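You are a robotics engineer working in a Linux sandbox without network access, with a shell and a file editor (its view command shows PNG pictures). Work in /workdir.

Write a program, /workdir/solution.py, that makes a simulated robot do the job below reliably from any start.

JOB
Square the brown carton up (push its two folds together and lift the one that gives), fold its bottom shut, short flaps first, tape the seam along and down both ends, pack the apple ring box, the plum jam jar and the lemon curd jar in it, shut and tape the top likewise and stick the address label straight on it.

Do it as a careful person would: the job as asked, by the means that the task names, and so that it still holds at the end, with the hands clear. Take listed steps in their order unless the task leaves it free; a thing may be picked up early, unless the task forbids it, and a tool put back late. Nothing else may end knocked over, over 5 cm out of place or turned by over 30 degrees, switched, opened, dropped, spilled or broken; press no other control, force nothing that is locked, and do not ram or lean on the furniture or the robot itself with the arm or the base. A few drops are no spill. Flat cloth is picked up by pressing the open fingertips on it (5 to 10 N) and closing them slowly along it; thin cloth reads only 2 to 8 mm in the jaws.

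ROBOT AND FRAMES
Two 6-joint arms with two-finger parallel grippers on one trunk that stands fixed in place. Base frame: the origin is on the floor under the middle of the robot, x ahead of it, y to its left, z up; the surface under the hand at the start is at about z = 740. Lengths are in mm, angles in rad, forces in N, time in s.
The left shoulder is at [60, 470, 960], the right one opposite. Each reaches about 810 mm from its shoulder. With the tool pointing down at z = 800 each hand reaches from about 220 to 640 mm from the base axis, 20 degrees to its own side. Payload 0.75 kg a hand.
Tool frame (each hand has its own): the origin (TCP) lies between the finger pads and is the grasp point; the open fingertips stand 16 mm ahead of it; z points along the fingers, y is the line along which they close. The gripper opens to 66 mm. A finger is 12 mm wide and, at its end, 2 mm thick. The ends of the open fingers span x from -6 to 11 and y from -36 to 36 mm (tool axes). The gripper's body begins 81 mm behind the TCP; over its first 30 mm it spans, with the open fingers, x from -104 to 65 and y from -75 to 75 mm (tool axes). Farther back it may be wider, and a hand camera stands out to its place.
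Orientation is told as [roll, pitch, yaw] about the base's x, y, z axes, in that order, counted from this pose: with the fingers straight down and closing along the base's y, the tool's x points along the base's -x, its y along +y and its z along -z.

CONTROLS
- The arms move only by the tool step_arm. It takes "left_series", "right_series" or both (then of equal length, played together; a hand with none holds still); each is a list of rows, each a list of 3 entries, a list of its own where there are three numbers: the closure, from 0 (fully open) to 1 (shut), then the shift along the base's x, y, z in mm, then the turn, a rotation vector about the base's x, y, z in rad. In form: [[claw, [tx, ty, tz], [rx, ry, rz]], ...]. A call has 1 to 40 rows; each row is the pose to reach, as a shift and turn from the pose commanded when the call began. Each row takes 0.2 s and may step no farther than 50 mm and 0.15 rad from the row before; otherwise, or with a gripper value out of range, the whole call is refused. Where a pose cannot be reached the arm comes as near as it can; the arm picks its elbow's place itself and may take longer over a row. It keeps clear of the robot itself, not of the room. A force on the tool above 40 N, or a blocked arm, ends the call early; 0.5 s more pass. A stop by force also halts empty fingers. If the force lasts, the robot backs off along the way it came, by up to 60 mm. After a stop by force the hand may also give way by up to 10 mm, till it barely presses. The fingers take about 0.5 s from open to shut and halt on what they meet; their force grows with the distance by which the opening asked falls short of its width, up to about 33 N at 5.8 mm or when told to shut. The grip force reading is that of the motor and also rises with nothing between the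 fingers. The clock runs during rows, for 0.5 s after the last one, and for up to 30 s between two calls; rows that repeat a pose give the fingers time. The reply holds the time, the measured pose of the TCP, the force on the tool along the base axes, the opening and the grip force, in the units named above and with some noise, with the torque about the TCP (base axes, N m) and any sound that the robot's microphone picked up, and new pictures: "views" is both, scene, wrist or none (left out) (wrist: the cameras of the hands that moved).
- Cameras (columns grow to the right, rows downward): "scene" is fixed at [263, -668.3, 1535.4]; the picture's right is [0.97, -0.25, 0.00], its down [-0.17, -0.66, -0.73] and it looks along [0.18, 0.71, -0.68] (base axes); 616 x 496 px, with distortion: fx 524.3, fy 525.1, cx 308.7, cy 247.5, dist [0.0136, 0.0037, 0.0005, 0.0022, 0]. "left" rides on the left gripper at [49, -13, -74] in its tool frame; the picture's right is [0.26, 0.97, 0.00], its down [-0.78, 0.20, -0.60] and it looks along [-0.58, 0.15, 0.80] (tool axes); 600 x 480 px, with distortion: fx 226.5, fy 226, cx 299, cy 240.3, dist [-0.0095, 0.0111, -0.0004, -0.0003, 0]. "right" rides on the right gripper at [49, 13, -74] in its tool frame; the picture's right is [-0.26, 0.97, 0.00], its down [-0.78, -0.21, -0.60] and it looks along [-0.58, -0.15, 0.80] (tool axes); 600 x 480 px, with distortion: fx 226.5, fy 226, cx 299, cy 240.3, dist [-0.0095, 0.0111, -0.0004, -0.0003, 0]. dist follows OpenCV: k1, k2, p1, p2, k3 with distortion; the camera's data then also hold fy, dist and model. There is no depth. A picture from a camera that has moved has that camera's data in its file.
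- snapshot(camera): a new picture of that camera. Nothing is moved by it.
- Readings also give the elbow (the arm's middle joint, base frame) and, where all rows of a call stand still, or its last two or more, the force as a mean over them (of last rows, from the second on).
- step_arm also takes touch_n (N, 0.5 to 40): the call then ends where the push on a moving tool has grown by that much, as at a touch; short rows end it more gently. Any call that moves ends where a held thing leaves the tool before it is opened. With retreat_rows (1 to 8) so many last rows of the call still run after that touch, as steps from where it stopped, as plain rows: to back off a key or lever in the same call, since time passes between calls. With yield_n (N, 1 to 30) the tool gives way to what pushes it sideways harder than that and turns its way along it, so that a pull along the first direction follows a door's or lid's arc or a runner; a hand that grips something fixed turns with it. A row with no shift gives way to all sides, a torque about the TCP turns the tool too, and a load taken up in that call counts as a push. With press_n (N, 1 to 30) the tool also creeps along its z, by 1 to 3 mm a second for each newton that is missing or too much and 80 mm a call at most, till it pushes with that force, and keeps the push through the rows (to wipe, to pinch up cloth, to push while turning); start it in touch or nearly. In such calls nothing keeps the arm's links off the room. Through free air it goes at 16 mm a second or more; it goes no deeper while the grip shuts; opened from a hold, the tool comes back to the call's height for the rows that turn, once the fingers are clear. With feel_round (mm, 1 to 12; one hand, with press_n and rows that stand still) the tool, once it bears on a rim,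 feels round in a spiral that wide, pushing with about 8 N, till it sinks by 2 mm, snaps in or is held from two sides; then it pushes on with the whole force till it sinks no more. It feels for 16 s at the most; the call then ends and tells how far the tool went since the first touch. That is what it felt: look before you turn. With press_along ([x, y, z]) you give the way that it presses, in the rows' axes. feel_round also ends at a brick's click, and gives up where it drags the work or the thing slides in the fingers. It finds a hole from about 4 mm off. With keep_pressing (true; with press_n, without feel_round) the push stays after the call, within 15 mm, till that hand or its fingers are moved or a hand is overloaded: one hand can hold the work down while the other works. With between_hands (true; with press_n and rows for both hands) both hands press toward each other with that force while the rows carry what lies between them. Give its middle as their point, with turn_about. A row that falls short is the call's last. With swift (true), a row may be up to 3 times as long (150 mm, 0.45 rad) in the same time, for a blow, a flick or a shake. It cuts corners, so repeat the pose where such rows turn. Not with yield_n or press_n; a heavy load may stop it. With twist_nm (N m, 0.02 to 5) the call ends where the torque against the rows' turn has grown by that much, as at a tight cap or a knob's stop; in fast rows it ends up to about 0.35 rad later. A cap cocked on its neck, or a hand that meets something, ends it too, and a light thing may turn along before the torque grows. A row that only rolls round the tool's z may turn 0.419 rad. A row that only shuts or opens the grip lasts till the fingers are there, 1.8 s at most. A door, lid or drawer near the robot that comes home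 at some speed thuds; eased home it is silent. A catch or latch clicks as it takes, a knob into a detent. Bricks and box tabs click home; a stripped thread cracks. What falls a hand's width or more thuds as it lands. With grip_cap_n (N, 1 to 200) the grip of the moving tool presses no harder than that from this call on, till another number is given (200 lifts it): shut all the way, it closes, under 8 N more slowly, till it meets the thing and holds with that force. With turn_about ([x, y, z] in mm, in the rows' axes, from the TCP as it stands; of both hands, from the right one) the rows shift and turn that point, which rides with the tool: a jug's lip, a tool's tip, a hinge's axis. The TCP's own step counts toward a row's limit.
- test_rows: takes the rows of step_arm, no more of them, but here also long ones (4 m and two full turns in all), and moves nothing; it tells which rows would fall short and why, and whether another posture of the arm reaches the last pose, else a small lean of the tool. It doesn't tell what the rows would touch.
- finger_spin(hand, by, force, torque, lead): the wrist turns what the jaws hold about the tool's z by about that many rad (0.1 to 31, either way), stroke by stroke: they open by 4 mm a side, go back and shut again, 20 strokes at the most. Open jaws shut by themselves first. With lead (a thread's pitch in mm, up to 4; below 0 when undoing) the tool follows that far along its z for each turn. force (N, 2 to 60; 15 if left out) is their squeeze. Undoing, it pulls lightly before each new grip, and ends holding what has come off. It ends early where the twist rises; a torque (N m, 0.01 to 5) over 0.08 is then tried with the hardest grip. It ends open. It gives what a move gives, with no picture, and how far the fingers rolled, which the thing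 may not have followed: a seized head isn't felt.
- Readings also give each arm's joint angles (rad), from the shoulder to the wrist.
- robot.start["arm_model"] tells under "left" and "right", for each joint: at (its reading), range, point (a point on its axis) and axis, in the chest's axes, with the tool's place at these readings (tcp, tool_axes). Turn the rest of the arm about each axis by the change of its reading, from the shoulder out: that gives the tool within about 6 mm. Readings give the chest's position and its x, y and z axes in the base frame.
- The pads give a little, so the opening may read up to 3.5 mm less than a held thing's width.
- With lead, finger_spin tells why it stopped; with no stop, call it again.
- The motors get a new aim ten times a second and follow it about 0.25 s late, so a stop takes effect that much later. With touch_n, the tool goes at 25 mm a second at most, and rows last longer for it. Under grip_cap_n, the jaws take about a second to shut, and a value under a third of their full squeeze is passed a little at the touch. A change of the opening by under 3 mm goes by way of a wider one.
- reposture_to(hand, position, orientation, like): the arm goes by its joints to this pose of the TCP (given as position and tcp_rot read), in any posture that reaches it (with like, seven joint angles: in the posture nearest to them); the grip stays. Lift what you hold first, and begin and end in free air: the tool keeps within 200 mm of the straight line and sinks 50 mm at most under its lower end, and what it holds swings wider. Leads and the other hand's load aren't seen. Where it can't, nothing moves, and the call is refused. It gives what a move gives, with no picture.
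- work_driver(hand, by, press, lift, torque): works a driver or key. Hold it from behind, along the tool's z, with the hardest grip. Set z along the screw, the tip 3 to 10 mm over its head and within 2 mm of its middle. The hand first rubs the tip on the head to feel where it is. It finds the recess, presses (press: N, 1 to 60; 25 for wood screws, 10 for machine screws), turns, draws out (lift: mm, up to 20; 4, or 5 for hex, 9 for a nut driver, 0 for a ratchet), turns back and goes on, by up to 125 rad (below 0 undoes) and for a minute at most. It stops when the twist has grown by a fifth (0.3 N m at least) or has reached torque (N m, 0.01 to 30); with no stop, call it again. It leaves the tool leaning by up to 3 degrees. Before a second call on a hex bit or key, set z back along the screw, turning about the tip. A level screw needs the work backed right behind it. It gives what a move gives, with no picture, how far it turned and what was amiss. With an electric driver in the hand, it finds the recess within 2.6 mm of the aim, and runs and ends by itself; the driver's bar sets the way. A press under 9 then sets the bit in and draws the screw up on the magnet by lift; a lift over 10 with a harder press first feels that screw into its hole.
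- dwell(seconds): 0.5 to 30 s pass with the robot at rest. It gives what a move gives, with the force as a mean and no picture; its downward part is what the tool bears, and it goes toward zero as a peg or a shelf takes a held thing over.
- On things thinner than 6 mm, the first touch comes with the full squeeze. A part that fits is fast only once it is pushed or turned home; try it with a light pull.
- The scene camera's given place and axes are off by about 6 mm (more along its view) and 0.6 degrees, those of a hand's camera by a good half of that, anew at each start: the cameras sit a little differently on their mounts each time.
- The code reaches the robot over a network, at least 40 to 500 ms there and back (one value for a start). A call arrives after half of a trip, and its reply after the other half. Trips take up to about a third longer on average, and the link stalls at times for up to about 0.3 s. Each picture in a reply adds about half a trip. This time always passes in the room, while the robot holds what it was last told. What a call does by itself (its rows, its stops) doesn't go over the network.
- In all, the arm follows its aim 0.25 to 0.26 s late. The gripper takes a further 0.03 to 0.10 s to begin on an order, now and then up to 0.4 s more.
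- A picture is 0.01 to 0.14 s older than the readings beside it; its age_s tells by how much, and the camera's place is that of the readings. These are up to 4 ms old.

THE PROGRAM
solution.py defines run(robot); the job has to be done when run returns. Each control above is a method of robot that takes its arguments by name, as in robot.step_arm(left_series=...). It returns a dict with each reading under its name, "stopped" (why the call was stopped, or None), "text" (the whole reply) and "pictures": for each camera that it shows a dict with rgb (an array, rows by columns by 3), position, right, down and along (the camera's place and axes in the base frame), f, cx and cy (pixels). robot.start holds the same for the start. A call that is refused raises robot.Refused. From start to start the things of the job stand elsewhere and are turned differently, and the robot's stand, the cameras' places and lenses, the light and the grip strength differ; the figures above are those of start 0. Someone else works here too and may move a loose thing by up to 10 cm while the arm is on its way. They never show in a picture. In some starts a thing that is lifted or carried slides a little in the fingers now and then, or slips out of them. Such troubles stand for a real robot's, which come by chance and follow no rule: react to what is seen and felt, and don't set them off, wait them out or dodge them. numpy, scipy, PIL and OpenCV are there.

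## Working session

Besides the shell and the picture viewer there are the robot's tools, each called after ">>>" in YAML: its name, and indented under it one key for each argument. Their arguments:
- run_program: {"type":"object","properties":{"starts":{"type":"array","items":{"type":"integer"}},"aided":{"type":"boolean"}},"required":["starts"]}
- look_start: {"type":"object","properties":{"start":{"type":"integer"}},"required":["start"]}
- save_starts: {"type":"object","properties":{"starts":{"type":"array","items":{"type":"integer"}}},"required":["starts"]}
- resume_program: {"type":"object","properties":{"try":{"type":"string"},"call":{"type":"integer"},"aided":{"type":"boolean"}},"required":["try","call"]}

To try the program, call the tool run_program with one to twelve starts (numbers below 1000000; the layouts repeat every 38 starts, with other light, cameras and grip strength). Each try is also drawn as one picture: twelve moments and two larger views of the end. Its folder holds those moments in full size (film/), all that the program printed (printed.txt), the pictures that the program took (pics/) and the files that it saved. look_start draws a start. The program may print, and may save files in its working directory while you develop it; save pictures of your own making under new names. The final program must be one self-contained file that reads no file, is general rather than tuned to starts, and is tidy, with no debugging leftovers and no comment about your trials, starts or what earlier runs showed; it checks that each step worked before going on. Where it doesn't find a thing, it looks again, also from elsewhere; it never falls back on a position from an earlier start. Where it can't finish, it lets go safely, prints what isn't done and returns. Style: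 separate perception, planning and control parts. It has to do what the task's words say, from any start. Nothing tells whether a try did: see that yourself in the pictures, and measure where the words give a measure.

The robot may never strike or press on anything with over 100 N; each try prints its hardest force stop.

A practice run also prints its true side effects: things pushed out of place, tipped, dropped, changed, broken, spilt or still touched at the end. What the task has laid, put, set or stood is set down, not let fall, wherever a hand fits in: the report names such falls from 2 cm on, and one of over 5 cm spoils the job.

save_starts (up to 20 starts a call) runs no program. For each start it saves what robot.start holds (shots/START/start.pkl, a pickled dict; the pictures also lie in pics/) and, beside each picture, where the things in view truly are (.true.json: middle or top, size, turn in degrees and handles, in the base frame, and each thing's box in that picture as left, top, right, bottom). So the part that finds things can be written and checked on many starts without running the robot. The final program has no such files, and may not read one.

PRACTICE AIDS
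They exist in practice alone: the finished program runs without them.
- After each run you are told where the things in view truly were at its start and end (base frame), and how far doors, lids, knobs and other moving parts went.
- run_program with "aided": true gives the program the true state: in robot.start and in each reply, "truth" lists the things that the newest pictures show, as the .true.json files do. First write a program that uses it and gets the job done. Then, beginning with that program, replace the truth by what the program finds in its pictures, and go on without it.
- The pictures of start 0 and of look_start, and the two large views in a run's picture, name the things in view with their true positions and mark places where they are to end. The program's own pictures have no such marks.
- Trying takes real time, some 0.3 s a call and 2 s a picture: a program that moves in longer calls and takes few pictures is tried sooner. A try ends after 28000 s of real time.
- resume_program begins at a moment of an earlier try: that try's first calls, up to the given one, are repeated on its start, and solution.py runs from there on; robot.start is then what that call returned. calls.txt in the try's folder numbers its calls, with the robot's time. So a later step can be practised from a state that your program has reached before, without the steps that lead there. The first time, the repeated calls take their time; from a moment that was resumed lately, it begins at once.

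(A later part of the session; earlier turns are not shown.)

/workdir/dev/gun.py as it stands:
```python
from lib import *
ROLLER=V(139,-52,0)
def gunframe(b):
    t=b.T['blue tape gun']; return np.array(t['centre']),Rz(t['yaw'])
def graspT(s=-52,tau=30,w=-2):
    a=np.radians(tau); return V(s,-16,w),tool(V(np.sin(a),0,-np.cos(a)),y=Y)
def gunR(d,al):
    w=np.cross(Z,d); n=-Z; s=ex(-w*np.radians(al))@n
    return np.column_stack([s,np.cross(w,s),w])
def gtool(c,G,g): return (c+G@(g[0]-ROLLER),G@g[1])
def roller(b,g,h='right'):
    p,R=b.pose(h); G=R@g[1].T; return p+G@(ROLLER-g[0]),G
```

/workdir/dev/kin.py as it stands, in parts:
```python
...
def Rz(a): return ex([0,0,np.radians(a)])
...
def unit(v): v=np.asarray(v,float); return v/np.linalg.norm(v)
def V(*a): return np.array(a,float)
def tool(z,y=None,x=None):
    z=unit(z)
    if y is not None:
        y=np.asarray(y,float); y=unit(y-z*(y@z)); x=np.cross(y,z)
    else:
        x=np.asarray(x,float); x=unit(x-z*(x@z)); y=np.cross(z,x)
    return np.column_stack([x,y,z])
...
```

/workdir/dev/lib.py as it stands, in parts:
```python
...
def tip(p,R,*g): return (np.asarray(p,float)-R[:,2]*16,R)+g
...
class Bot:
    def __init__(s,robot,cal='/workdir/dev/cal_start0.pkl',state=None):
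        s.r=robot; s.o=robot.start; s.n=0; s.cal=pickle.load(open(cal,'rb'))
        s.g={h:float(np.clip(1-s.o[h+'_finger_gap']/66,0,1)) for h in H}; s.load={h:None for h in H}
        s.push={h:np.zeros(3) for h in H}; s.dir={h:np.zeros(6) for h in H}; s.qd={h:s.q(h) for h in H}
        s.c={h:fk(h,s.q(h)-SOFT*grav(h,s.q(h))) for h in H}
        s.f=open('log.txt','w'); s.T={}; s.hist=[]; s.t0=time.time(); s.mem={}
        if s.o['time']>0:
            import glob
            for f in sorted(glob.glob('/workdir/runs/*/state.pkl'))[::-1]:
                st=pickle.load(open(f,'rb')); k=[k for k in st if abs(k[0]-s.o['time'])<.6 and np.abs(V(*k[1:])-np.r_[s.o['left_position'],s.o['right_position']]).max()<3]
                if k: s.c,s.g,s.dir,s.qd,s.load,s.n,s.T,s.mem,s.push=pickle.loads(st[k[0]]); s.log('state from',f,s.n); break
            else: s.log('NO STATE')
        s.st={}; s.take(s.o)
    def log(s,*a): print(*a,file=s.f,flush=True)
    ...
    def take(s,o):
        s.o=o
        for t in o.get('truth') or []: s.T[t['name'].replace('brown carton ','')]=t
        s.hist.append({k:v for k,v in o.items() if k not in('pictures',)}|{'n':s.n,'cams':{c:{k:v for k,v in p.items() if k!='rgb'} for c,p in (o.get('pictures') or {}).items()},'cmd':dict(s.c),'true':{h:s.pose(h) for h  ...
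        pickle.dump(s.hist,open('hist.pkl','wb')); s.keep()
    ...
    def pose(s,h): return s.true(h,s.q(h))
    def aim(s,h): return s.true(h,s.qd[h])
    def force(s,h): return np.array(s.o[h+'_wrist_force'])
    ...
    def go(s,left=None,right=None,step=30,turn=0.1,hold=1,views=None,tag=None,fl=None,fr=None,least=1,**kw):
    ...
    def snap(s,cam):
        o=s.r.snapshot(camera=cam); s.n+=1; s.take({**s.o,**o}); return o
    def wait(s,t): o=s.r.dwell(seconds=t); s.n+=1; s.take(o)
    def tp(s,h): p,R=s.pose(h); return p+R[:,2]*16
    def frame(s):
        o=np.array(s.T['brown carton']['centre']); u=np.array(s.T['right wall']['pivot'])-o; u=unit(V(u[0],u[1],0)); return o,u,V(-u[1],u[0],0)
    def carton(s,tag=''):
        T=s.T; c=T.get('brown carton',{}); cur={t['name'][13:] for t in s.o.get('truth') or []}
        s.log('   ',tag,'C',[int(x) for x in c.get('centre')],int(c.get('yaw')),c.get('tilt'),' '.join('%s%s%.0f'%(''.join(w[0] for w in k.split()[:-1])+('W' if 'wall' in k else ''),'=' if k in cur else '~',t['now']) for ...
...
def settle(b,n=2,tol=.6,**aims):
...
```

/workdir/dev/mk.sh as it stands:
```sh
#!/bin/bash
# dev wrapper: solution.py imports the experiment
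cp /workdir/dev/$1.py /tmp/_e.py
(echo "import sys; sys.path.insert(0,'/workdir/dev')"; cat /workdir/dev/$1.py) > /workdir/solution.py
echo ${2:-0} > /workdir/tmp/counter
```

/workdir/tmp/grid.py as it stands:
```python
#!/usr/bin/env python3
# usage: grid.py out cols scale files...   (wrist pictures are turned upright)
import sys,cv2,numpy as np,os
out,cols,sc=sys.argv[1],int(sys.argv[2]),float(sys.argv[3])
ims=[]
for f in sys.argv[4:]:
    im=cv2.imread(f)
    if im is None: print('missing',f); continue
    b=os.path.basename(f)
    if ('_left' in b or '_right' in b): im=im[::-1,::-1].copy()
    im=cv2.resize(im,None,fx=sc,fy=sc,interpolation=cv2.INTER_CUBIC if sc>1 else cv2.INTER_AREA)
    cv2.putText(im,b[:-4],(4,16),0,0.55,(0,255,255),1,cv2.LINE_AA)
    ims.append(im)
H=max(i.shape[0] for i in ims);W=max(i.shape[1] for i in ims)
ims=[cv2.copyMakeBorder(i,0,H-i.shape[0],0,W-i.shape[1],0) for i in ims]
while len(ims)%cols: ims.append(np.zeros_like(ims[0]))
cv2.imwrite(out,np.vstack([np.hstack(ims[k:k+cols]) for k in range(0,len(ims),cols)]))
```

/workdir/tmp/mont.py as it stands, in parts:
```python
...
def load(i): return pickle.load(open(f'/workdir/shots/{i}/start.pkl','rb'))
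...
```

View /workdir/tmp/a.png

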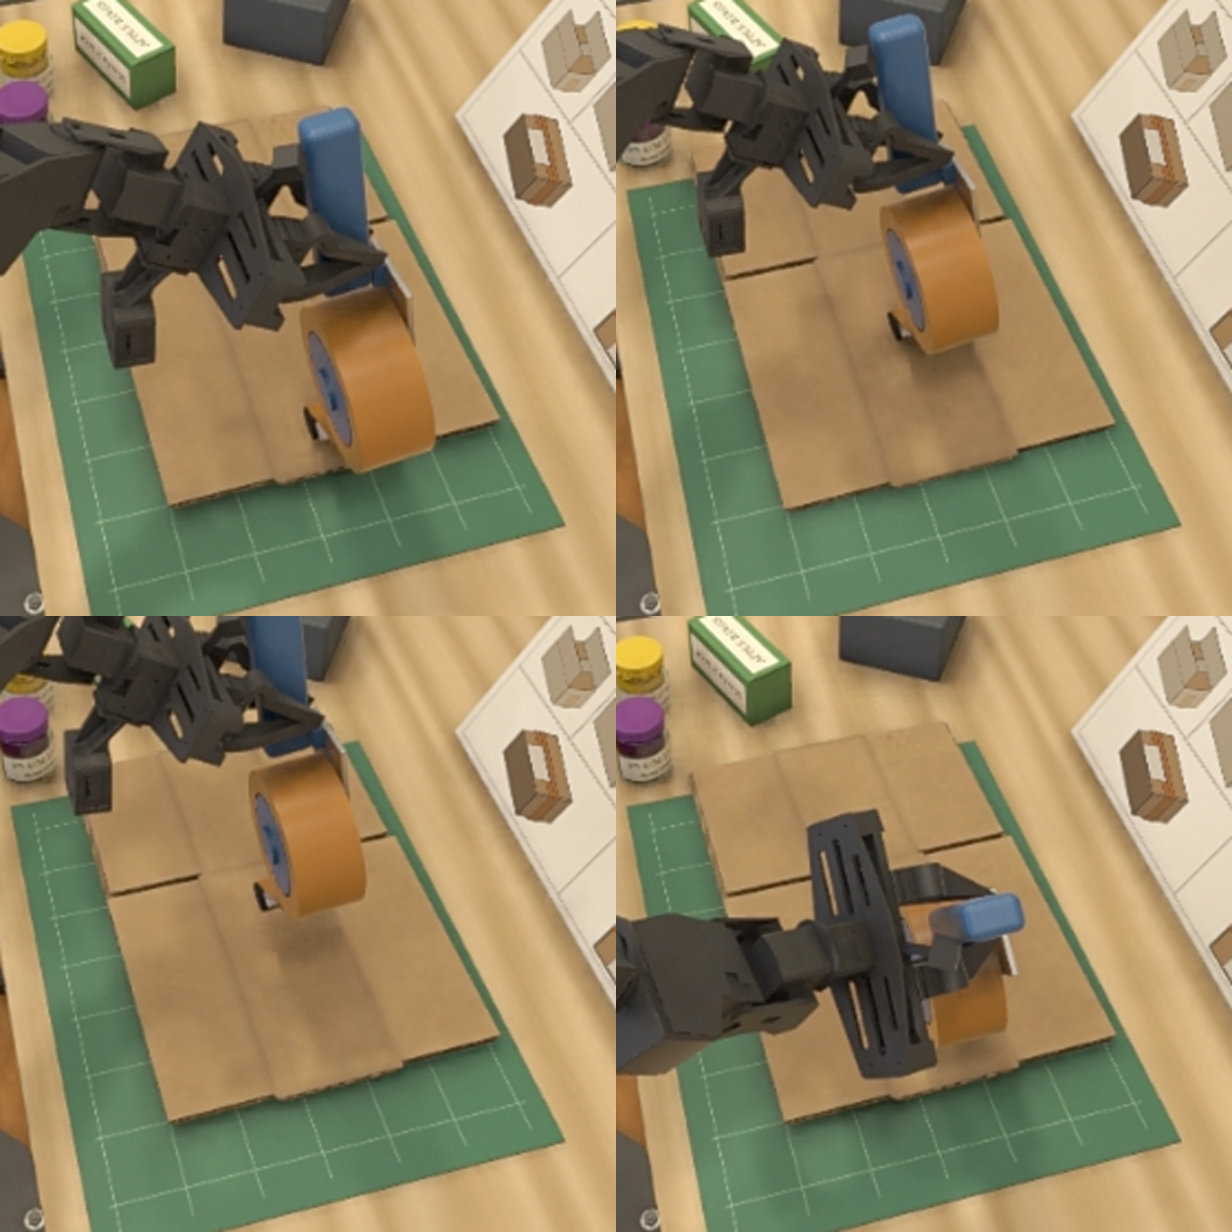

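```bash
cd /workdir; cat > dev/e7.py <<'E'
from gun import *
def run(robot):
    b=Bot(robot); h='right'; g=graspT()
    def st(t):
        r,G=roller(b,g); T=b.T.get('blue tape gun',{}); b.log('#%d'%b.n,t,'rol',r.round(),'F',b.force(h).round(),b.o['right_moment'],'gap',b.o['right_finger_gap'],b.T['brown carton']['centre'])
    d=Y
    for al,y0,f in ((-45,-250,14),(33,-170,12)):
        c0=V(465,y0,755+12); G=gunR(d,al)
        b.go(right=gtool(c0+Z*40,G,g),step=20,turn=.08); st('near')
        b.go(right=gtool(c0,G,g),step=6); st('at')
        b.go(right=gtool(c0-Z*3,G,g),fr=-Z*f,least=5,hold=8); st('press')
        b.go(right=gtool(c0-Z*3+d*70,G,g),step=4,views='scene'); st('drag')
        b.go(right=gtool(c0+Z*50+d*100,G,g),fr=0*Z,step=6,views='both'); st('raise')
    b.log([k for k in b.T])
E
dev/mk.sh e7; grep -n "" runs/023_start0/calls.txt | head -12
```

```text
1:1 5.3 s step_arm
2:2 7.4 s step_arm
3:3 9.3 s step_arm
4:4 11.5 s step_arm
5:5 14.1 s step_arm
6:6 16.6 s step_arm
7:7 24.0 s step_arm
8:8 26.7 s step_arm
9:9 29.5 s step_arm
10:10 31.4 s step_arm
11:11 33.4 s step_arm
12:12 36.0 s step_arm
```

>>> resume_program:
  try: "023_start0"
  call: 7
  aided: true

```text
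start 0: the program ran to its end; ended at 59 s after 10 calls; force stops 0; side effects: pc gun is still touched; picture: runs/024_start0/film.png
truly, at the start (base frame, mm): brown carton middle [465.0, -14.0, 744.0], turned -89.0 degrees; apple ring box middle [408.0, 199.0, 771.0], turned 111.0 degrees; brown carton inside top [422.0, -15.0, 825.0], turned -89.0 degrees; plum jam jar middle [296.0, 109.0, 775.0], turned 28.0 degrees; lemon curd jar middle [309.0, 197.0, 775.0], turned 20.0 degrees; address label middle [569.0, 248.0, 815.0], turned -124.0 degrees; brown carton left bottom flap middle [379.0, 9.0, 750.0], turned to 0.0 degrees (shut 90.0, open 0.0); brown carton front bottom flap middle [376.0, -16.0, 744.0], turned to 0.0 degrees (shut 90.0, open 0.0); brown carton back bottom flap middle [379.0, -176.0, 753.0], turned to 0.0 degrees (shut 90.0, open 0.0); brown carton left wall middle [464.0, 11.0, 750.0], turned to 2.0 degrees (shut 90.0, open 0.0); brown carton right bottom flap middle [383.0, -201.0, 747.0], turned to -0.0 degrees (shut 90.0, open 0.0); brown carton back wall middle [467.0, -174.0, 753.0], turned to 178.0 degrees (shut 90.0, open 0.0); brown carton right wall middle [468.0, -199.0, 747.0], turned to 2.0 degrees (shut 90.0, open 0.0); brown carton left top flap middle [549.0, 13.0, 750.0], turned to 0.0 degrees (shut 90.0, open 0.0); brown carton front top flap middle [553.0, -12.0, 744.0], turned to 0.0 degrees (shut 90.0, open 0.0); brown carton back top flap middle [556.0, -172.0, 753.0], turned to 0.0 degrees (shut 90.0, open 0.0)
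truly, at the end (base frame, mm): brown carton middle [464.0, -14.0, 744.0], turned -89.0 degrees; apple ring box middle [408.0, 199.0, 771.0], turned 111.0 degrees; brown carton inside top [422.0, -15.0, 825.0], turned -89.0 degrees; plum jam jar middle [296.0, 109.0, 775.0], turned 28.0 degrees; lemon curd jar middle [309.0, 197.0, 775.0], turned 20.0 degrees; address label middle [569.0, 248.0, 815.0], turned -124.0 degrees; blue tape gun middle [465.0, -191.0, 897.0], turned 81.0 degrees; brown carton back wall middle [467.0, -174.0, 753.0], turned to 178.0 degrees (shut 90.0, open 0.0); brown carton right wall middle [468.0, -199.0, 747.0], turned to 2.0 degrees (shut 90.0, open 0.0); brown carton back top flap middle [556.0, -172.0, 753.0], turned to 0.0 degrees (shut 90.0, open 0.0); brown carton back bottom flap middle [379.0, -176.0, 753.0], turned to 0.0 degrees (shut 90.0, open 0.0); brown carton right top flap middle [553.0, -198.0, 747.0], turned to 0.0 degrees (shut 90.0, open 0.0); brown carton right bottom flap middle [383.0, -201.0, 747.0], turned to 0.0 degrees (shut 90.0, open 0.0); brown carton left wall middle [464.0, 11.0, 750.0], turned to 2.0 degrees (shut 90.0, open 0.0); brown carton front top flap middle [553.0, -12.0, 744.0], turned to 0.0 degrees (shut 90.0, open 0.0); brown carton front bottom flap middle [376.0, -16.0, 744.0], turned to 0.0 degrees (shut 90.0, open 0.0)
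truly, parts that move: brown carton left bottom flap turns from 90 (shut) to 0 (open) degrees: 0 at the start, 0 to 0 on the way, 0 at the end; brown carton front bottom flap turns from 90 (shut) to 0 (open) degrees: 0 at the start, 0 to 0 on the way, 0 at the end; brown carton back bottom flap turns from 90 (shut) to 0 (open) degrees: 0 at the start, 0 to 0 on the way, 0 at the end; brown carton left wall turns from 90 (shut) to 0 (open) degrees: 2 at the start, 2 to 2 on the way, 2 at the end; brown carton right bottom flap turns from 90 (shut) to 0 (open) degrees: -0 at the start, -0 to -0 on the way, 0 at the end; brown carton back wall turns from 90 (shut) to 0 (open) degrees: 178 at the start, 178 to 178 on the way, 178 at the end; brown carton right wall turns from 90 (shut) to 0 (open) degrees: 2 at the start, 2 to 2 on the way, 2 at the end; brown carton left top flap turns from 90 (shut) to 0 (open) degrees: 0 at the start, 0 to 0 on the way, 0 at the end
```

```bash
cd /workdir; R=$(tmp/L); cat $R/log.txt; ls $R/pics | grep png | tr '\n' ' '; python3 tmp/grid.py tmp/a.png 2 1 $(ls $R/pics/*scene.png | tail -4)
```

```text
state from /workdir/runs/023_start0/state.pkl 7
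#8 near rol [ 465. -248.  801.] F [-3. -4. -4.] [0.34, 0.06, -0.02] gap 21.6 [465.0, -14.0, 744.0]
#9 at rol [ 465. -248.  763.] F [ 0.  0. -2.] [0.19, 0.03, -0.15] gap 21.6 [465.0, -14.0, 747.0]
#10 press rol [ 462. -258.  759.] F [ 0. -0.  6.] [-0.6, -0.1, 0.03] gap 21.6 [465.0, -14.0, 747.0]
#11 drag rol [ 462. -195.  758.] F [-4. -7.  3.] [-0.75, -0.04, 0.12] gap 21.7 [465.0, -14.0, 747.0]
#12 raise rol [ 465. -148.  813.] F [-4. -8. -4.] [0.31, -0.07, 0.11] gap 21.6 [465.0, -14.0, 744.0]
#13 near rol [ 466. -171.  800.] F [ 5.  3. -6.] [-0.15, 0.1, 0.02] gap 21.6 [465.0, -14.0, 744.0]
#14 at rol [ 468. -166.  770.] F [-1.  0.  0.] [0.22, 0.17, -0.01] gap 21.6 [465.0, -14.0, 747.0]
#15 press rol [ 466. -166.  762.] F [ 0. -1.  5.] [0.81, 0.05, -0.11] gap 21.7 [465.0, -14.0, 747.0]
#16 drag rol [465. -95. 762.] F [-2. -2.  6.] [0.81, 0.16, 0.0] gap 21.8 [464.0, -14.0, 744.0]
#17 raise rol [464. -72. 808.] F [ 1.  2. -7.] [-0.11, -0.02, -0.07] gap 21.5 [464.0, -14.0, 744.0]
['brown carton', 'apple ring box', 'inside', 'plum jam jar', 'lemon curd jar', 'address label', 'left bottom flap', 'front bottom flap', 'back bottom flap', 'left wall', 'right bottom flap', 'back wall', 'right wall', 'left top flap', 'front top flap', 'back top flap', 'blue tape gun', 'yellow t-shirt', 'right top flap', 'label feeder']
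010_right.png 010_scene.png 015_scene.png 016_right.png 016_scene.png 021_scene.png 022_right.png 022_scene.png 
```

View /workdir/tmp/a.png

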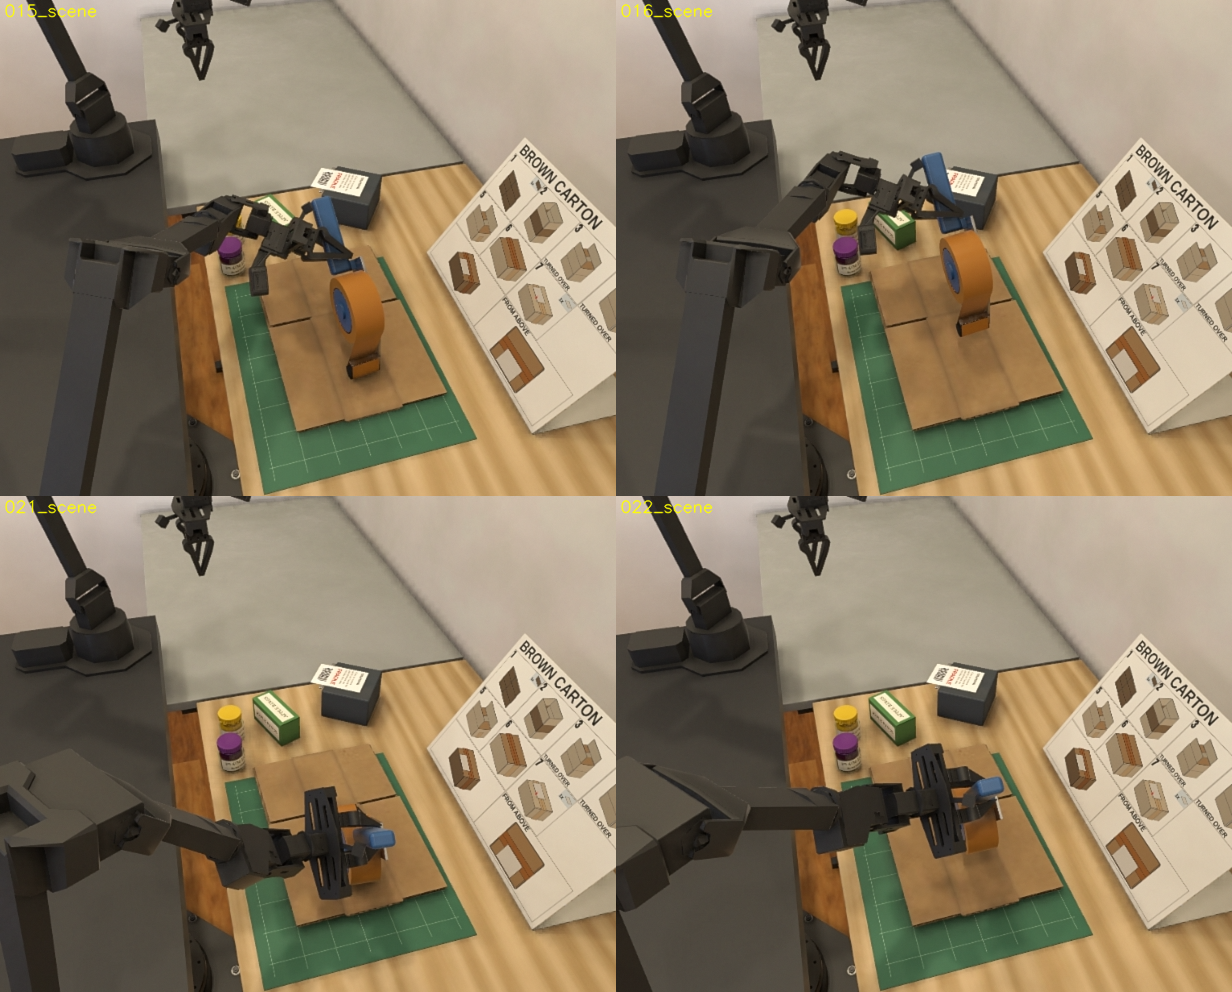

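```bash
cd /workdir; cat > dev/e8.py <<'E'
from lib import *
def run(robot):
    b=Bot(robot)
    def th(): return b.T['left wall']['now']
    def cz(): p,R=b.pose('right'); return (p+R@V(-3.3,0,16))[2]
    def st(t): b.log('#%d'%b.n,t,'L',b.tp('left').round(),b.force('left').round(),'R',b.tp('right').round(),b.force('right').round(),'th',th(),b.T['brown carton']['centre'],b.T['brown carton']['tilt'],'piv',b.T['right wall']['pivot'])
    for n,dz in enumerate((0,1.5,-1.5,3,0)):
        o,u,v=b.frame(); o[2]=742
        def RL(t): t=np.radians(t); return tool(u*np.sin(t)-Z*np.cos(t),y=v)
        def RR(t): t=np.radians(t); return tool(-u*np.sin(t)-Z*np.cos(t),y=-v)
        def dirn(a): return u*np.cos(np.radians(a))+Z*np.sin(np.radians(a))
        L=o-u*105; Rf=o+u*265; zr=8.9+dz-2.1; b.log('== dz',dz)
        if n==0: b.go(left=[tip(L-u*16+Z*150,RL(10),.4)],right=[tip(Rf+u*16+Z*150,RR(20),.4)],hold=3)
        b.go(left=tip(L-u*14+Z*20,RL(15)),right=tip(Rf+u*12+Z*20,RR(40)),fl=0*u,fr=0*u,hold=2)
        a=tip(Rf+u*8+Z*zr,RR(40))
        b.go(left=tip(L-u*6-Z*4,RL(15)),right=a,step=6); settle(b,right=a); st('hov')
        b.go(left=tip(L-u*3-Z*4,RL(15)),right=(b.aim('right')[0]-u*6,),fl=u*6,fr=-u*8,least=4,step=6);st('in')
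        for ph,f in ((4,12),(8,16),(12,19)):
            b.go(right=tip(L+dirn(ph)*372+Z*zr,RR(40)),fl=u*f*.7,fr=-dirn(ph)*f,step=8); st('p%d'%ph)
            if th()>5: break
        if th()>5: break
        b.go(right=tip(Rf+u*2+Z*(zr+2),RR(40)),fl=u*5,fr=-u*7,step=8)
    else: return
    o,u,v=b.frame(); o[2]=742; piv=o+u*105
    for a,ph,f,tl,tr,vw in ((35,3,10,15,40,0),(50,10,10,18,35,0),(60,20,10,20,35,0),(75,30,10,25,35,0),(90,38,9,35,35,1),(105,46,9,45,38,0),(120,55,8,52,42,0),(135,63,8,58,46,1),(147,69,7,62,50,0),(157,74,7,65,50,1),(157,74,7,65,50,2),(140,66,5,60,46,0),(120,55,3,52,42,0),(105,46,1,45,38,1),(95,30,0,40,35,0),(90,15,0,25,35,1),(88,3,0,15,35,0)):
        l=piv+210*dirn(180-ph); r=piv+160*dirn(a-ph); d=unit(l-r)
        if vw==2: b.wait(20); b.snap('scene'); st('wait'); continue
        b.go(left=tip(l+d*5-Z*0,RL(tl)),right=tip(r-d*4+Z*1,RR(tr)),fl=-d*f,fr=d*f,step=8,views='scene' if vw else None); st('a%d'%a)
        if th()<5: return
    b.go(left=(b.aim('left')[0]-u*20+Z*30,),right=(b.aim('right')[0]+u*80,),step=8,views='scene'); b.carton()
    b.wait(10); b.snap('scene'); b.carton()
E
dev/mk.sh e8
```

```text
(no output)
```

>>> run_program:
  starts: [0]
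  aided: true

```text
start 0: the program ran to its end; ended at 84 s after 29 calls; force stops 0; side effects: none; picture: runs/025_start0/film.png
truly, at the start (base frame, mm): brown carton middle [465.0, -14.0, 744.0], turned -89.0 degrees; apple ring box middle [408.0, 199.0, 771.0], turned 111.0 degrees; brown carton inside top [422.0, -15.0, 825.0], turned -89.0 degrees; plum jam jar middle [296.0, 109.0, 775.0], turned 28.0 degrees; lemon curd jar middle [309.0, 197.0, 775.0], turned 20.0 degrees; address label middle [569.0, 248.0, 815.0], turned -124.0 degrees; brown carton left bottom flap middle [379.0, 9.0, 750.0], turned to 0.0 degrees (shut 90.0, open 0.0); brown carton front bottom flap middle [376.0, -16.0, 744.0], turned to 0.0 degrees (shut 90.0, open 0.0); brown carton back bottom flap middle [379.0, -176.0, 753.0], turned to 0.0 degrees (shut 90.0, open 0.0); brown carton left wall middle [464.0, 11.0, 750.0], turned to 2.0 degrees (shut 90.0, open 0.0); brown carton right bottom flap middle [383.0, -201.0, 747.0], turned to -0.0 degrees (shut 90.0, open 0.0); brown carton back wall middle [467.0, -174.0, 753.0], turned to 178.0 degrees (shut 90.0, open 0.0); brown carton right wall middle [468.0, -199.0, 747.0], turned to 2.0 degrees (shut 90.0, open 0.0); brown carton left top flap middle [549.0, 13.0, 750.0], turned to 0.0 degrees (shut 90.0, open 0.0); brown carton front top flap middle [553.0, -12.0, 744.0], turned to 0.0 degrees (shut 90.0, open 0.0); brown carton back top flap middle [556.0, -172.0, 753.0], turned to 0.0 degrees (shut 90.0, open 0.0)
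truly, at the end (base frame, mm): brown carton middle [467.0, -18.0, 744.0], turned -89.0 degrees; apple ring box middle [403.0, 205.0, 771.0], turned 109.0 degrees; brown carton inside top [425.0, -19.0, 825.0], turned -89.0 degrees; plum jam jar middle [296.0, 109.0, 775.0], turned 28.0 degrees; lemon curd jar middle [309.0, 197.0, 775.0], turned 20.0 degrees; address label middle [569.0, 248.0, 815.0], turned -124.0 degrees; brown carton left wall middle [465.0, 69.0, 824.0], turned to 75.9 degrees (shut 90.0, open 0.0); brown carton left top flap middle [550.0, 71.0, 824.0], turned to 0.0 degrees (shut 90.0, open 0.0); brown carton left bottom flap middle [380.0, 67.0, 824.0], turned to 0.0 degrees (shut 90.0, open 0.0); brown carton right wall middle [470.0, -145.0, 823.0], turned to 75.9 degrees (shut 90.0, open 0.0); brown carton right bottom flap middle [385.0, -147.0, 823.0], turned to -0.0 degrees (shut 90.0, open 0.0); brown carton right top flap middle [555.0, -142.0, 823.0], turned to -0.0 degrees (shut 90.0, open 0.0); brown carton back wall middle [468.0, -57.0, 903.0], turned to 104.1 degrees (shut 90.0, open 0.0); label feeder middle [590.0, 233.0, 777.0], turned -124.0 degrees; brown carton front bottom flap middle [378.0, -21.0, 744.0], turned to 0.2 degrees (shut 90.0, open 0.0); brown carton back bottom flap middle [379.0, -59.0, 903.0], turned to 0.0 degrees (shut 90.0, open 0.0)
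truly, parts that move: brown carton left bottom flap turns from 90 (shut) to 0 (open) degrees: 0 at the start, 0 to 0 on the way, 0 at the end; brown carton front bottom flap turns from 90 (shut) to 0 (open) degrees: 0 at the start, 0 to 0.2 on the way, 0.2 at the end; brown carton back bottom flap turns from 90 (shut) to 0 (open) degrees: 0 at the start, 0 to 0 on the way, 0 at the end; brown carton left wall turns from 90 (shut) to 0 (open) degrees: 2 at the start, 2 to 135.1 on the way, 75.9 at the end; brown carton right bottom flap turns from 90 (shut) to 0 (open) degrees: -0 at the start, -0 to -0 on the way, -0 at the end; brown carton back wall turns from 90 (shut) to 0 (open) degrees: 178 at the start, 45 to 178 on the way, 104.1 at the end; brown carton right wall turns from 90 (shut) to 0 (open) degrees: 2 at the start, 2 to 87 on the way, 75.9 at the end; brown carton left top flap turns from 90 (shut) to 0 (open) degrees: 0 at the start, 0 to 0 on the way, 0 at the end
```

```bash
cd /workdir; R=$(tmp/L); cat $R/log.txt; python3 tmp/grid.py tmp/a.png 3 .7 $(ls $R/pics/*scene.png | tail -8)
```

```text
== dz 0
#5 hov L [466.  96. 742.] [-9.  7.  8.] R [ 469. -288.  749.] [ 4. -3.  1.] th 2.0 [465.0, -14.0, 744.0] 0 piv [466.0, -119.0, 745.0]
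#6 in L [469.  96. 742.] [-4. 13.  7.] R [ 468. -280.  749.] [ 2. -9.  2.] th 2.0 [465.0, -13.0, 744.0] 0 piv [466.0, -118.0, 745.0]
#7 p4 L [470.  97. 742.] [-4. 12.  6.] R [ 465. -278.  771.] [ -0. -11.  -4.] th 4.5 [465.0, -12.0, 747.0] 2 piv [466.0, -117.0, 753.0]
#8 p8 L [471.  97. 742.] [-4. 14.  7.] R [ 465. -268.  799.] [  4. -13.  -1.] th 20.0 [466.0, -11.0, 744.0] 0 piv [467.0, -116.0, 745.0]
#9 a35 L [465. 103. 746.] [ 5.  8. -5.] R [ 467. -250.  828.] [ 1. -9.  0.] th 32.4 [462.0, -7.0, 745.0] 1 piv [465.0, -112.0, 745.0]
#10 a50 L [464.  95. 775.] [ 8.  6. -3.] R [ 468. -240.  849.] [  0. -10.   4.] th 49.6 [460.0, -13.0, 760.0] 9 piv [462.0, -117.0, 745.0]
#11 a60 L [464.  84. 813.] [-1. 11. -0.] R [ 469. -240.  850.] [ -1. -11.   7.] th 61.1 [461.0, -18.0, 779.0] 20 piv [463.0, -117.0, 745.0]
#12 a75 L [465.  65. 852.] [3. 8. 1.] R [ 469. -227.  863.] [ -0. -10.   5.] th 79.8 [461.0, -28.0, 799.0] 32 piv [463.0, -118.0, 745.0]
#13 a90 L [463.  46. 878.] [8. 3. 3.] R [ 468. -210.  876.] [ 2. -7.  4.] th 96.8 [460.0, -37.0, 812.0] 41 piv [463.0, -118.0, 745.0]
#14 a105 L [459.  23. 901.] [5. 2. 2.] R [ 465. -189.  889.] [ 2. -5.  4.] th 114.5 [458.0, -49.0, 824.0] 49 piv [463.0, -118.0, 745.0]
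#15 a120 L [457.  -3. 921.] [-3.  6.  2.] R [ 463. -172.  896.] [-1. -5.  6.] th 129.8 [457.0, -62.0, 833.0] 58 piv [463.0, -118.0, 745.0]
#16 a135 L [466. -16. 930.] [-6. 12.  2.] R [ 468. -168.  894.] [ -0. -10.   0.] th 135.0 [463.0, -64.0, 838.0] 64 piv [463.0, -118.0, 745.0]
#17 a147 L [479. -26. 944.] [-6. 18.  6.] R [ 478. -173.  890.] [ -1. -16.  -4.] th 135.0 [476.0, -63.0, 846.0] 71 piv [463.0, -118.0, 745.0]
#18 a157 L [492. -33. 957.] [-6. 23.  9.] R [ 486. -173.  885.] [ -3. -21.  -8.] th 135.1 [487.0, -59.0, 855.0] 78 piv [463.0, -118.0, 745.0]
#20 wait L [494. -33. 958.] [-3. 18.  9.] R [ 489. -173.  885.] [  0. -20.  -9.] th 135.1 [489.0, -58.0, 857.0] 79 piv [463.0, -118.0, 745.0]
#21 a140 L [470. -21. 936.] [5. 2. 1.] R [ 471. -171.  889.] [ 6. -4. -4.] th 135.0 [466.0, -63.0, 841.0] 69 piv [463.0, -118.0, 745.0]
#22 a120 L [465.   7. 922.] [ 6. -1.  3.] R [ 465. -182.  886.] [ 5.  0. -1.] th 122.2 [463.0, -49.0, 834.0] 59 piv [463.0, -118.0, 745.0]
#23 a105 L [468.  37. 896.] [5. 1. 1.] R [ 467. -201.  876.] [ 4.  1. -1.] th 103.6 [464.0, -37.0, 820.0] 47 piv [463.0, -118.0, 745.0]
#24 a95 L [469.  73. 846.] [1. 0. 2.] R [ 468. -189.  886.] [ 2. -0. -2.] th 92.4 [464.0, -21.0, 795.0] 30 piv [463.0, -118.0, 745.0]
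#25 a90 L [471.  95. 796.] [-3.  4.  1.] R [ 470. -165.  898.] [-4. -4.  2.] th 87.0 [466.0, -11.0, 770.0] 15 piv [466.0, -113.0, 745.0]
#26 a88 L [491. 127. 756.] [-6. 16.  8.] R [ 487. -166.  899.] [ -5. -14.   2.] th 73.0 [486.0, -10.0, 745.0] 1 piv [482.0, -115.0, 746.0]
     C [467, -18, 744] -89 0 lW=76 rW~73
     C [467, -18, 744] -89 0 lW=76 rW~73
```

View /workdir/tmp/a.png

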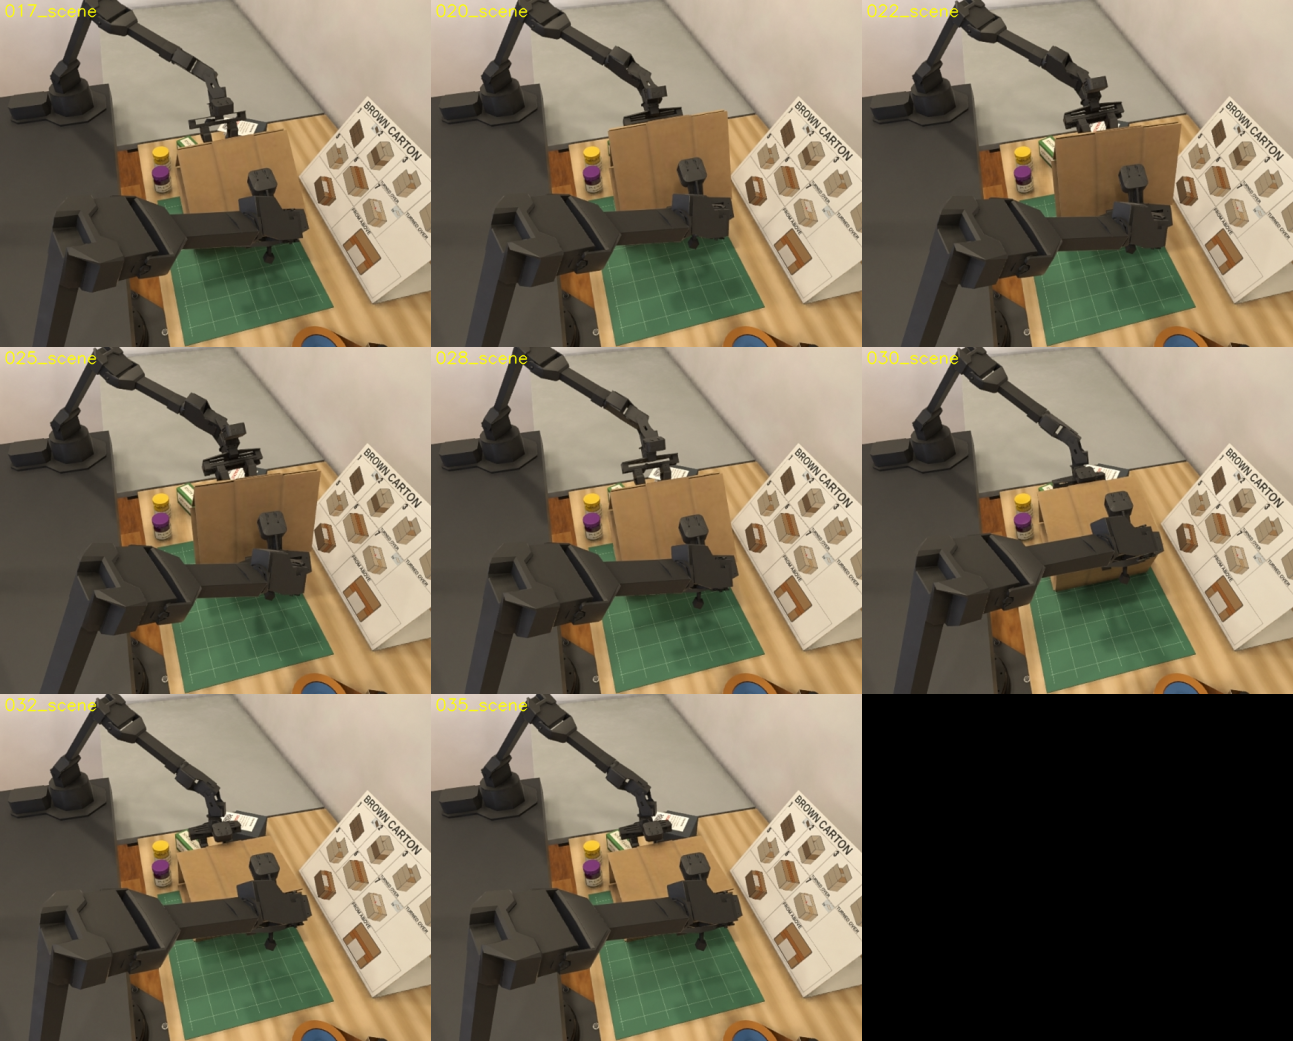

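```bash
cd /workdir
cat > dev/e9.py <<'E'
from lib import *
def run(robot):
    b=Bot(robot)
    def th(): return b.T['left wall']['now']
    def st(t): b.log('#%d'%b.n,t,'t',b.o['time'],'L',b.tp('left').round(),b.force('left').round(),'R',b.tp('right').round(),b.force('right').round(),'th',th(),b.T['brown carton']['centre'],b.T['brown carton']['tilt'])
    u=Rz(-89)@X; v=np.cross(Z,u); piv=V(465,-118,742)
    def RL(t): t=np.radians(t); return tool(u*np.sin(t)-Z*np.cos(t),y=v)
    def RR(t): t=np.radians(t); return tool(-u*np.sin(t)-Z*np.cos(t),y=-v)
    def dirn(a): return u*np.cos(np.radians(a))+Z*np.sin(np.radians(a))
    def to(a,ph,f,tl,tr,off=0):
        l=piv+210*dirn(180-ph); r=piv+160*dirn(a-ph); d=unit(l-r)
        b.go(left=tip(l+d*5-Z*0,RL(tl)),right=tip(r-d*(4+off)+Z*1,RR(tr)),fl=-d*f,fr=d*f,step=8,hold=2); st('a%d'%a)
    for k in range(3):
        t0=time.time()
        for _ in range(2): b.wait(30)
        b.log('real',time.time()-t0)
        to(120,55,3,52,42); to(105,46,1,45,38); to(95,38,0,40,35); to(90,35,0,38,35,25); b.wait(5); st('rest')
        if k==2: break
        to(95,38,0,40,35); to(105,46,5,45,38); to(120,55,7,52,42); to(135,63,8,58,46)
    b.snap('scene')
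E
dev/mk.sh e9
```

```text
(no output)
```

>>> resume_program:
  try: "025_start0"
  call: 16
  aided: true

```text
start 0: the program ran to its end; ended at 274 s after 30 calls; force stops 0; side effects: pc carton is still touched; pc carton right is still touched; pc carton left is still touched; picture: runs/026_start0/film.png
truly, at the start (base frame, mm): brown carton middle [465.0, -14.0, 744.0], turned -89.0 degrees; apple ring box middle [408.0, 199.0, 771.0], turned 111.0 degrees; brown carton inside top [422.0, -15.0, 825.0], turned -89.0 degrees; plum jam jar middle [296.0, 109.0, 775.0], turned 28.0 degrees; lemon curd jar middle [309.0, 197.0, 775.0], turned 20.0 degrees; address label middle [569.0, 248.0, 815.0], turned -124.0 degrees; brown carton left bottom flap middle [379.0, 9.0, 750.0], turned to 0.0 degrees (shut 90.0, open 0.0); brown carton front bottom flap middle [376.0, -16.0, 744.0], turned to 0.0 degrees (shut 90.0, open 0.0); brown carton back bottom flap middle [379.0, -176.0, 753.0], turned to 0.0 degrees (shut 90.0, open 0.0); brown carton left wall middle [464.0, 11.0, 750.0], turned to 2.0 degrees (shut 90.0, open 0.0); brown carton right bottom flap middle [383.0, -201.0, 747.0], turned to -0.0 degrees (shut 90.0, open 0.0); brown carton back wall middle [467.0, -174.0, 753.0], turned to 178.0 degrees (shut 90.0, open 0.0); brown carton right wall middle [468.0, -199.0, 747.0], turned to 2.0 degrees (shut 90.0, open 0.0); brown carton left top flap middle [549.0, 13.0, 750.0], turned to 0.0 degrees (shut 90.0, open 0.0); brown carton front top flap middle [553.0, -12.0, 744.0], turned to 0.0 degrees (shut 90.0, open 0.0); brown carton back top flap middle [556.0, -172.0, 753.0], turned to 0.0 degrees (shut 90.0, open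 0.0)
truly, at the end (base frame, mm): brown carton middle [451.0, -39.0, 802.0], turned -89.0 degrees; apple ring box middle [407.0, 201.0, 771.0], turned 110.0 degrees; brown carton inside top [409.0, -85.0, 870.0], turned -89.0 degrees; plum jam jar middle [296.0, 109.0, 775.0], turned 28.0 degrees; lemon curd jar middle [309.0, 197.0, 775.0], turned 20.0 degrees; address label middle [569.0, 248.0, 815.0], turned -124.0 degrees; brown carton left wall middle [450.0, 5.0, 930.0], turned to 90.9 degrees (shut 90.0, open 0.0); brown carton right wall middle [453.0, -173.0, 811.0], turned to 90.9 degrees (shut 90.0, open 0.0); brown carton back wall middle [452.0, -128.0, 939.0], turned to 89.1 degrees (shut 90.0, open 0.0); brown carton left top flap middle [535.0, 6.0, 930.0], turned to 0.0 degrees (shut 90.0, open 0.0); brown carton left bottom flap middle [365.0, 4.0, 930.0], turned to 0.0 degrees (shut 90.0, open 0.0); brown carton right top flap middle [537.0, -171.0, 811.0], turned to 0.0 degrees (shut 90.0, open 0.0); brown carton right bottom flap middle [368.0, -174.0, 811.0], turned to 0.2 degrees (shut 90.0, open 0.0); brown carton back top flap middle [541.0, -127.0, 939.0], turned to 0.0 degrees (shut 90.0, open 0.0); brown carton back bottom flap middle [363.0, -129.0, 939.0], turned to 0.0 degrees (shut 90.0, open 0.0); brown carton front bottom flap middle [362.0, -41.0, 802.0], turned to 1.3 degrees (shut 90.0, open 0.0)
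truly, parts that move: brown carton left bottom flap turns from 90 (shut) to 0 (open) degrees: 0 at the start, 0 to 0 on the way, 0 at the end; brown carton front bottom flap turns from 90 (shut) to 0 (open) degrees: 0 at the start, 0 to 1.7 on the way, 1.3 at the end; brown carton back bottom flap turns from 90 (shut) to 0 (open) degrees: 0 at the start, 0 to 0 on the way, 0 at the end; brown carton left wall turns from 90 (shut) to 0 (open) degrees: 2 at the start, 2 to 135.1 on the way, 90.9 at the end; brown carton right bottom flap turns from 90 (shut) to 0 (open) degrees: -0 at the start, -0 to 0.2 on the way, 0.2 at the end; brown carton back wall turns from 90 (shut) to 0 (open) degrees: 178 at the start, 45 to 178 on the way, 89.1 at the end; brown carton right wall turns from 90 (shut) to 0 (open) degrees: 2 at the start, 2 to 129.1 on the way, 90.9 at the end; brown carton left top flap turns from 90 (shut) to 0 (open) degrees: 0 at the start, 0 to 0 on the way, 0 at the end
```

```bash
cd /workdir; R=$(tmp/L); cat $R/log.txt
```

```text
NO STATE
real 53.67095351219177
#3 a120 t 95.2 L [458.  -7. 928.] [6. 2. 6.] R [ 458. -169.  895.] [ 7. -1.  3.] th 132.2 [457.0, -59.0, 837.0] 62
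#4 a105 t 97.2 L [459.  23. 908.] [4. 5. 8.] R [ 459. -187.  887.] [ 3. -2.  4.] th 115.5 [457.0, -44.0, 827.0] 52
#5 a95 t 99.2 L [464.  50. 879.] [ 2. 10.  9.] R [ 461. -192.  884.] [ 1. -4.  3.] th 103.1 [458.0, -32.0, 812.0] 41
#6 a90 t 101.2 L [454.  52. 858.] [-0.  6.  5.] R [ 455. -219.  877.] [4. 0. 0.] th 90.2 [451.0, -38.0, 802.0] 34
#7 rest t 106.9 L [453.  52. 858.] [-1.  5.  3.] R [ 454. -219.  877.] [ 4. -0.  1.] th 90.2 [450.0, -39.0, 801.0] 33
#8 a95 t 108.9 L [453.  42. 869.] [0. 5. 1.] R [ 459. -193.  891.] [ -9. -11.  18.] th 105.1 [450.0, -44.0, 807.0] 37
#9 a105 t 110.9 L [450.  15. 899.] [3. 6. 3.] R [ 459. -180.  895.] [-1. -8. 17.] th 121.5 [449.0, -58.0, 822.0] 49
#10 a120 t 112.9 L [452.  -8. 916.] [-5. 16.  5.] R [ 458. -165.  899.] [ -2. -13.  11.] th 135.0 [450.0, -70.0, 830.0] 56
#11 a135 t 114.9 L [465. -18. 925.] [-6. 27.  5.] R [ 466. -173.  898.] [ -8. -28.  11.] th 135.1 [458.0, -74.0, 836.0] 60
real 48.05199956893921
#14 a120 t 178.5 L [454.  -9. 926.] [6. 1. 6.] R [ 460. -168.  898.] [ 9. -2.  4.] th 133.4 [456.0, -64.0, 836.0] 60
#15 a105 t 180.5 L [459.  23. 901.] [6. 3. 4.] R [ 462. -186.  890.] [ 6. -2.  4.] th 115.5 [457.0, -48.0, 823.0] 49
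#16 a95 t 182.5 L [460.  47. 876.] [2. 6. 7.] R [ 463. -194.  886.] [ 1. -3.  3.] th 103.1 [457.0, -37.0, 810.0] 40
#17 a90 t 184.4 L [454.  50. 860.] [2. 4. 4.] R [ 456. -219.  877.] [5. 0. 0.] th 90.6 [451.0, -39.0, 802.0] 34
#18 rest t 190.2 L [453.  51. 859.] [1. 5. 3.] R [ 455. -219.  877.] [ 4. -0.  1.] th 90.3 [450.0, -40.0, 802.0] 34
#19 a95 t 192.2 L [453.  43. 869.] [-0.  6.  1.] R [ 460. -194.  891.] [ -9. -10.  18.] th 104.4 [450.0, -44.0, 807.0] 37
#20 a105 t 194.2 L [450.  14. 899.] [1. 6. 2.] R [ 459. -180.  896.] [ 0. -7. 16.] th 121.6 [450.0, -58.0, 822.0] 49
#21 a120 t 196.2 L [452.  -8. 916.] [-4. 16.  5.] R [ 458. -166.  899.] [ -3. -14.  12.] th 135.0 [451.0, -70.0, 831.0] 57
#22 a135 t 198.2 L [465. -19. 925.] [-4. 26.  5.] R [ 467. -174.  898.] [ -7. -28.  10.] th 135.1 [458.0, -74.0, 836.0] 61
real 48.71133518218994
#25 a120 t 261.7 L [454.  -9. 927.] [6. 1. 7.] R [ 459. -168.  898.] [ 6. -2.  5.] th 133.5 [456.0, -63.0, 836.0] 61
#26 a105 t 263.7 L [459.  23. 901.] [4. 4. 4.] R [ 461. -187.  889.] [ 6. -2.  5.] th 115.2 [457.0, -47.0, 823.0] 49
#27 a95 t 265.7 L [459.  46. 877.] [1. 8. 9.] R [ 462. -194.  886.] [ 0. -5.  4.] th 103.6 [457.0, -37.0, 811.0] 40
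#28 a90 t 267.7 L [454.  51. 860.] [2. 4. 5.] R [ 456. -218.  877.] [ 6.  1. -1.] th 91.1 [452.0, -38.0, 802.0] 34
#29 rest t 273.5 L [453.  51. 859.] [0. 6. 2.] R [ 455. -218.  878.] [ 4. -0.  0.] th 90.9 [451.0, -39.0, 802.0] 34
```

```bash
cd /workdir; python3 - <<'E'
import pickle,numpy as np
a=pickle.load(open('runs/025_start0/state.pkl','rb')); b=pickle.load(open('runs/026_start0/state.pkl','rb'))
print(list(a)[15:18]); print(list(b)[:2])
E
sed -n 14,19p runs/025_start0/calls.txt; sed -n 14,19p runs/026_start0/calls.txt; tail -3 runs/026_start0/calls.txt
```

```text
[(30.3, 458.8, 9.4, 930.9, 461.2, -181.4, 902.5), (32.1, 467.0, -3.0, 939.9, 465.2, -177.2, 899.8), (33.8, 480.3, -12.2, 952.5, 475.0, -182.6, 895.4)]
[(31.5, 467.9, -3.3, 939.8, 465.8, -177.5, 899.7), (62.4, 468.1, -5.4, 941.5, 466.1, -178.9, 898.0)]
14 28.3 s step_arm
15 30.3 s step_arm
16 32.1 s step_arm
17 33.8 s step_arm
18 35.4 s step_arm
19 56.3 s dwell
14 27.7 s step_arm
15 29.7 s step_arm
16 31.5 s step_arm
17 62.4 s dwell
18 93.2 s dwell
19 95.2 s step_arm
44 267.7 s step_arm
45 273.5 s dwell
46 273.8 s snapshot
```

```bash
cd /workdir; python3 - <<'E'
s=open('dev/lib.py').read()
old=s[s.index("            for f in sorted(glob.glob"):s.index("        s.st={}; s.take(s.o)")]
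new='''            best=(8,None,None)
            for f in sorted(glob.glob('/workdir/runs/*/state.pkl'))[::-1][:14]:
                for k,x in pickle.load(open(f,'rb')).items():
                    e=np.abs(V(*k[1:])-np.r_[s.o['left_position'],s.o['right_position']]).max()+abs(k[0]-s.o['time'])/(1+.01*s.o['time'])
                    if e<best[0]: best=(e,f,x)
            if best[1]: s.c,s.g,s.dir,s.qd,s.load,s.n,s.T,s.mem,s.push=pickle.loads(best[2]); s.log('state from',best[1][14:],s.n,'%.1f'%best[0])
            else: s.log('NO STATE')
'''
open('dev/lib.py','w').write(s.replace(old,new))
s=open('dev/e9.py').read()
s=s[:s.index("    for k in range(3)")]+'''    for k,T in enumerate((30,60,90)):
        for _ in range(T//30): b.wait(30)
        to(120,55,3,52,42); to(105,46,1,45,38); to(90,35,0,38,35,10); to(70,33,0,38,35,30); st('rest'); b.wait(10); st('rest')
        if k==2: break
        r=np.array(b.T['back wall']['pivot']); b.log(r); a=th(); ph=b.T['brown carton']['tilt']
        to(a,ph,0,38,35,12); to(a+8,ph+3,5,40,35); to(105,46,6,45,38); to(120,55,7,52,42); to(130,61,6,58,46)
    b.snap('scene')
'''
open('dev/e9.py','w').write(s)
E
rm runs/026_start0/state.pkl; dev/mk.sh e9
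```

```text
(no output)
```

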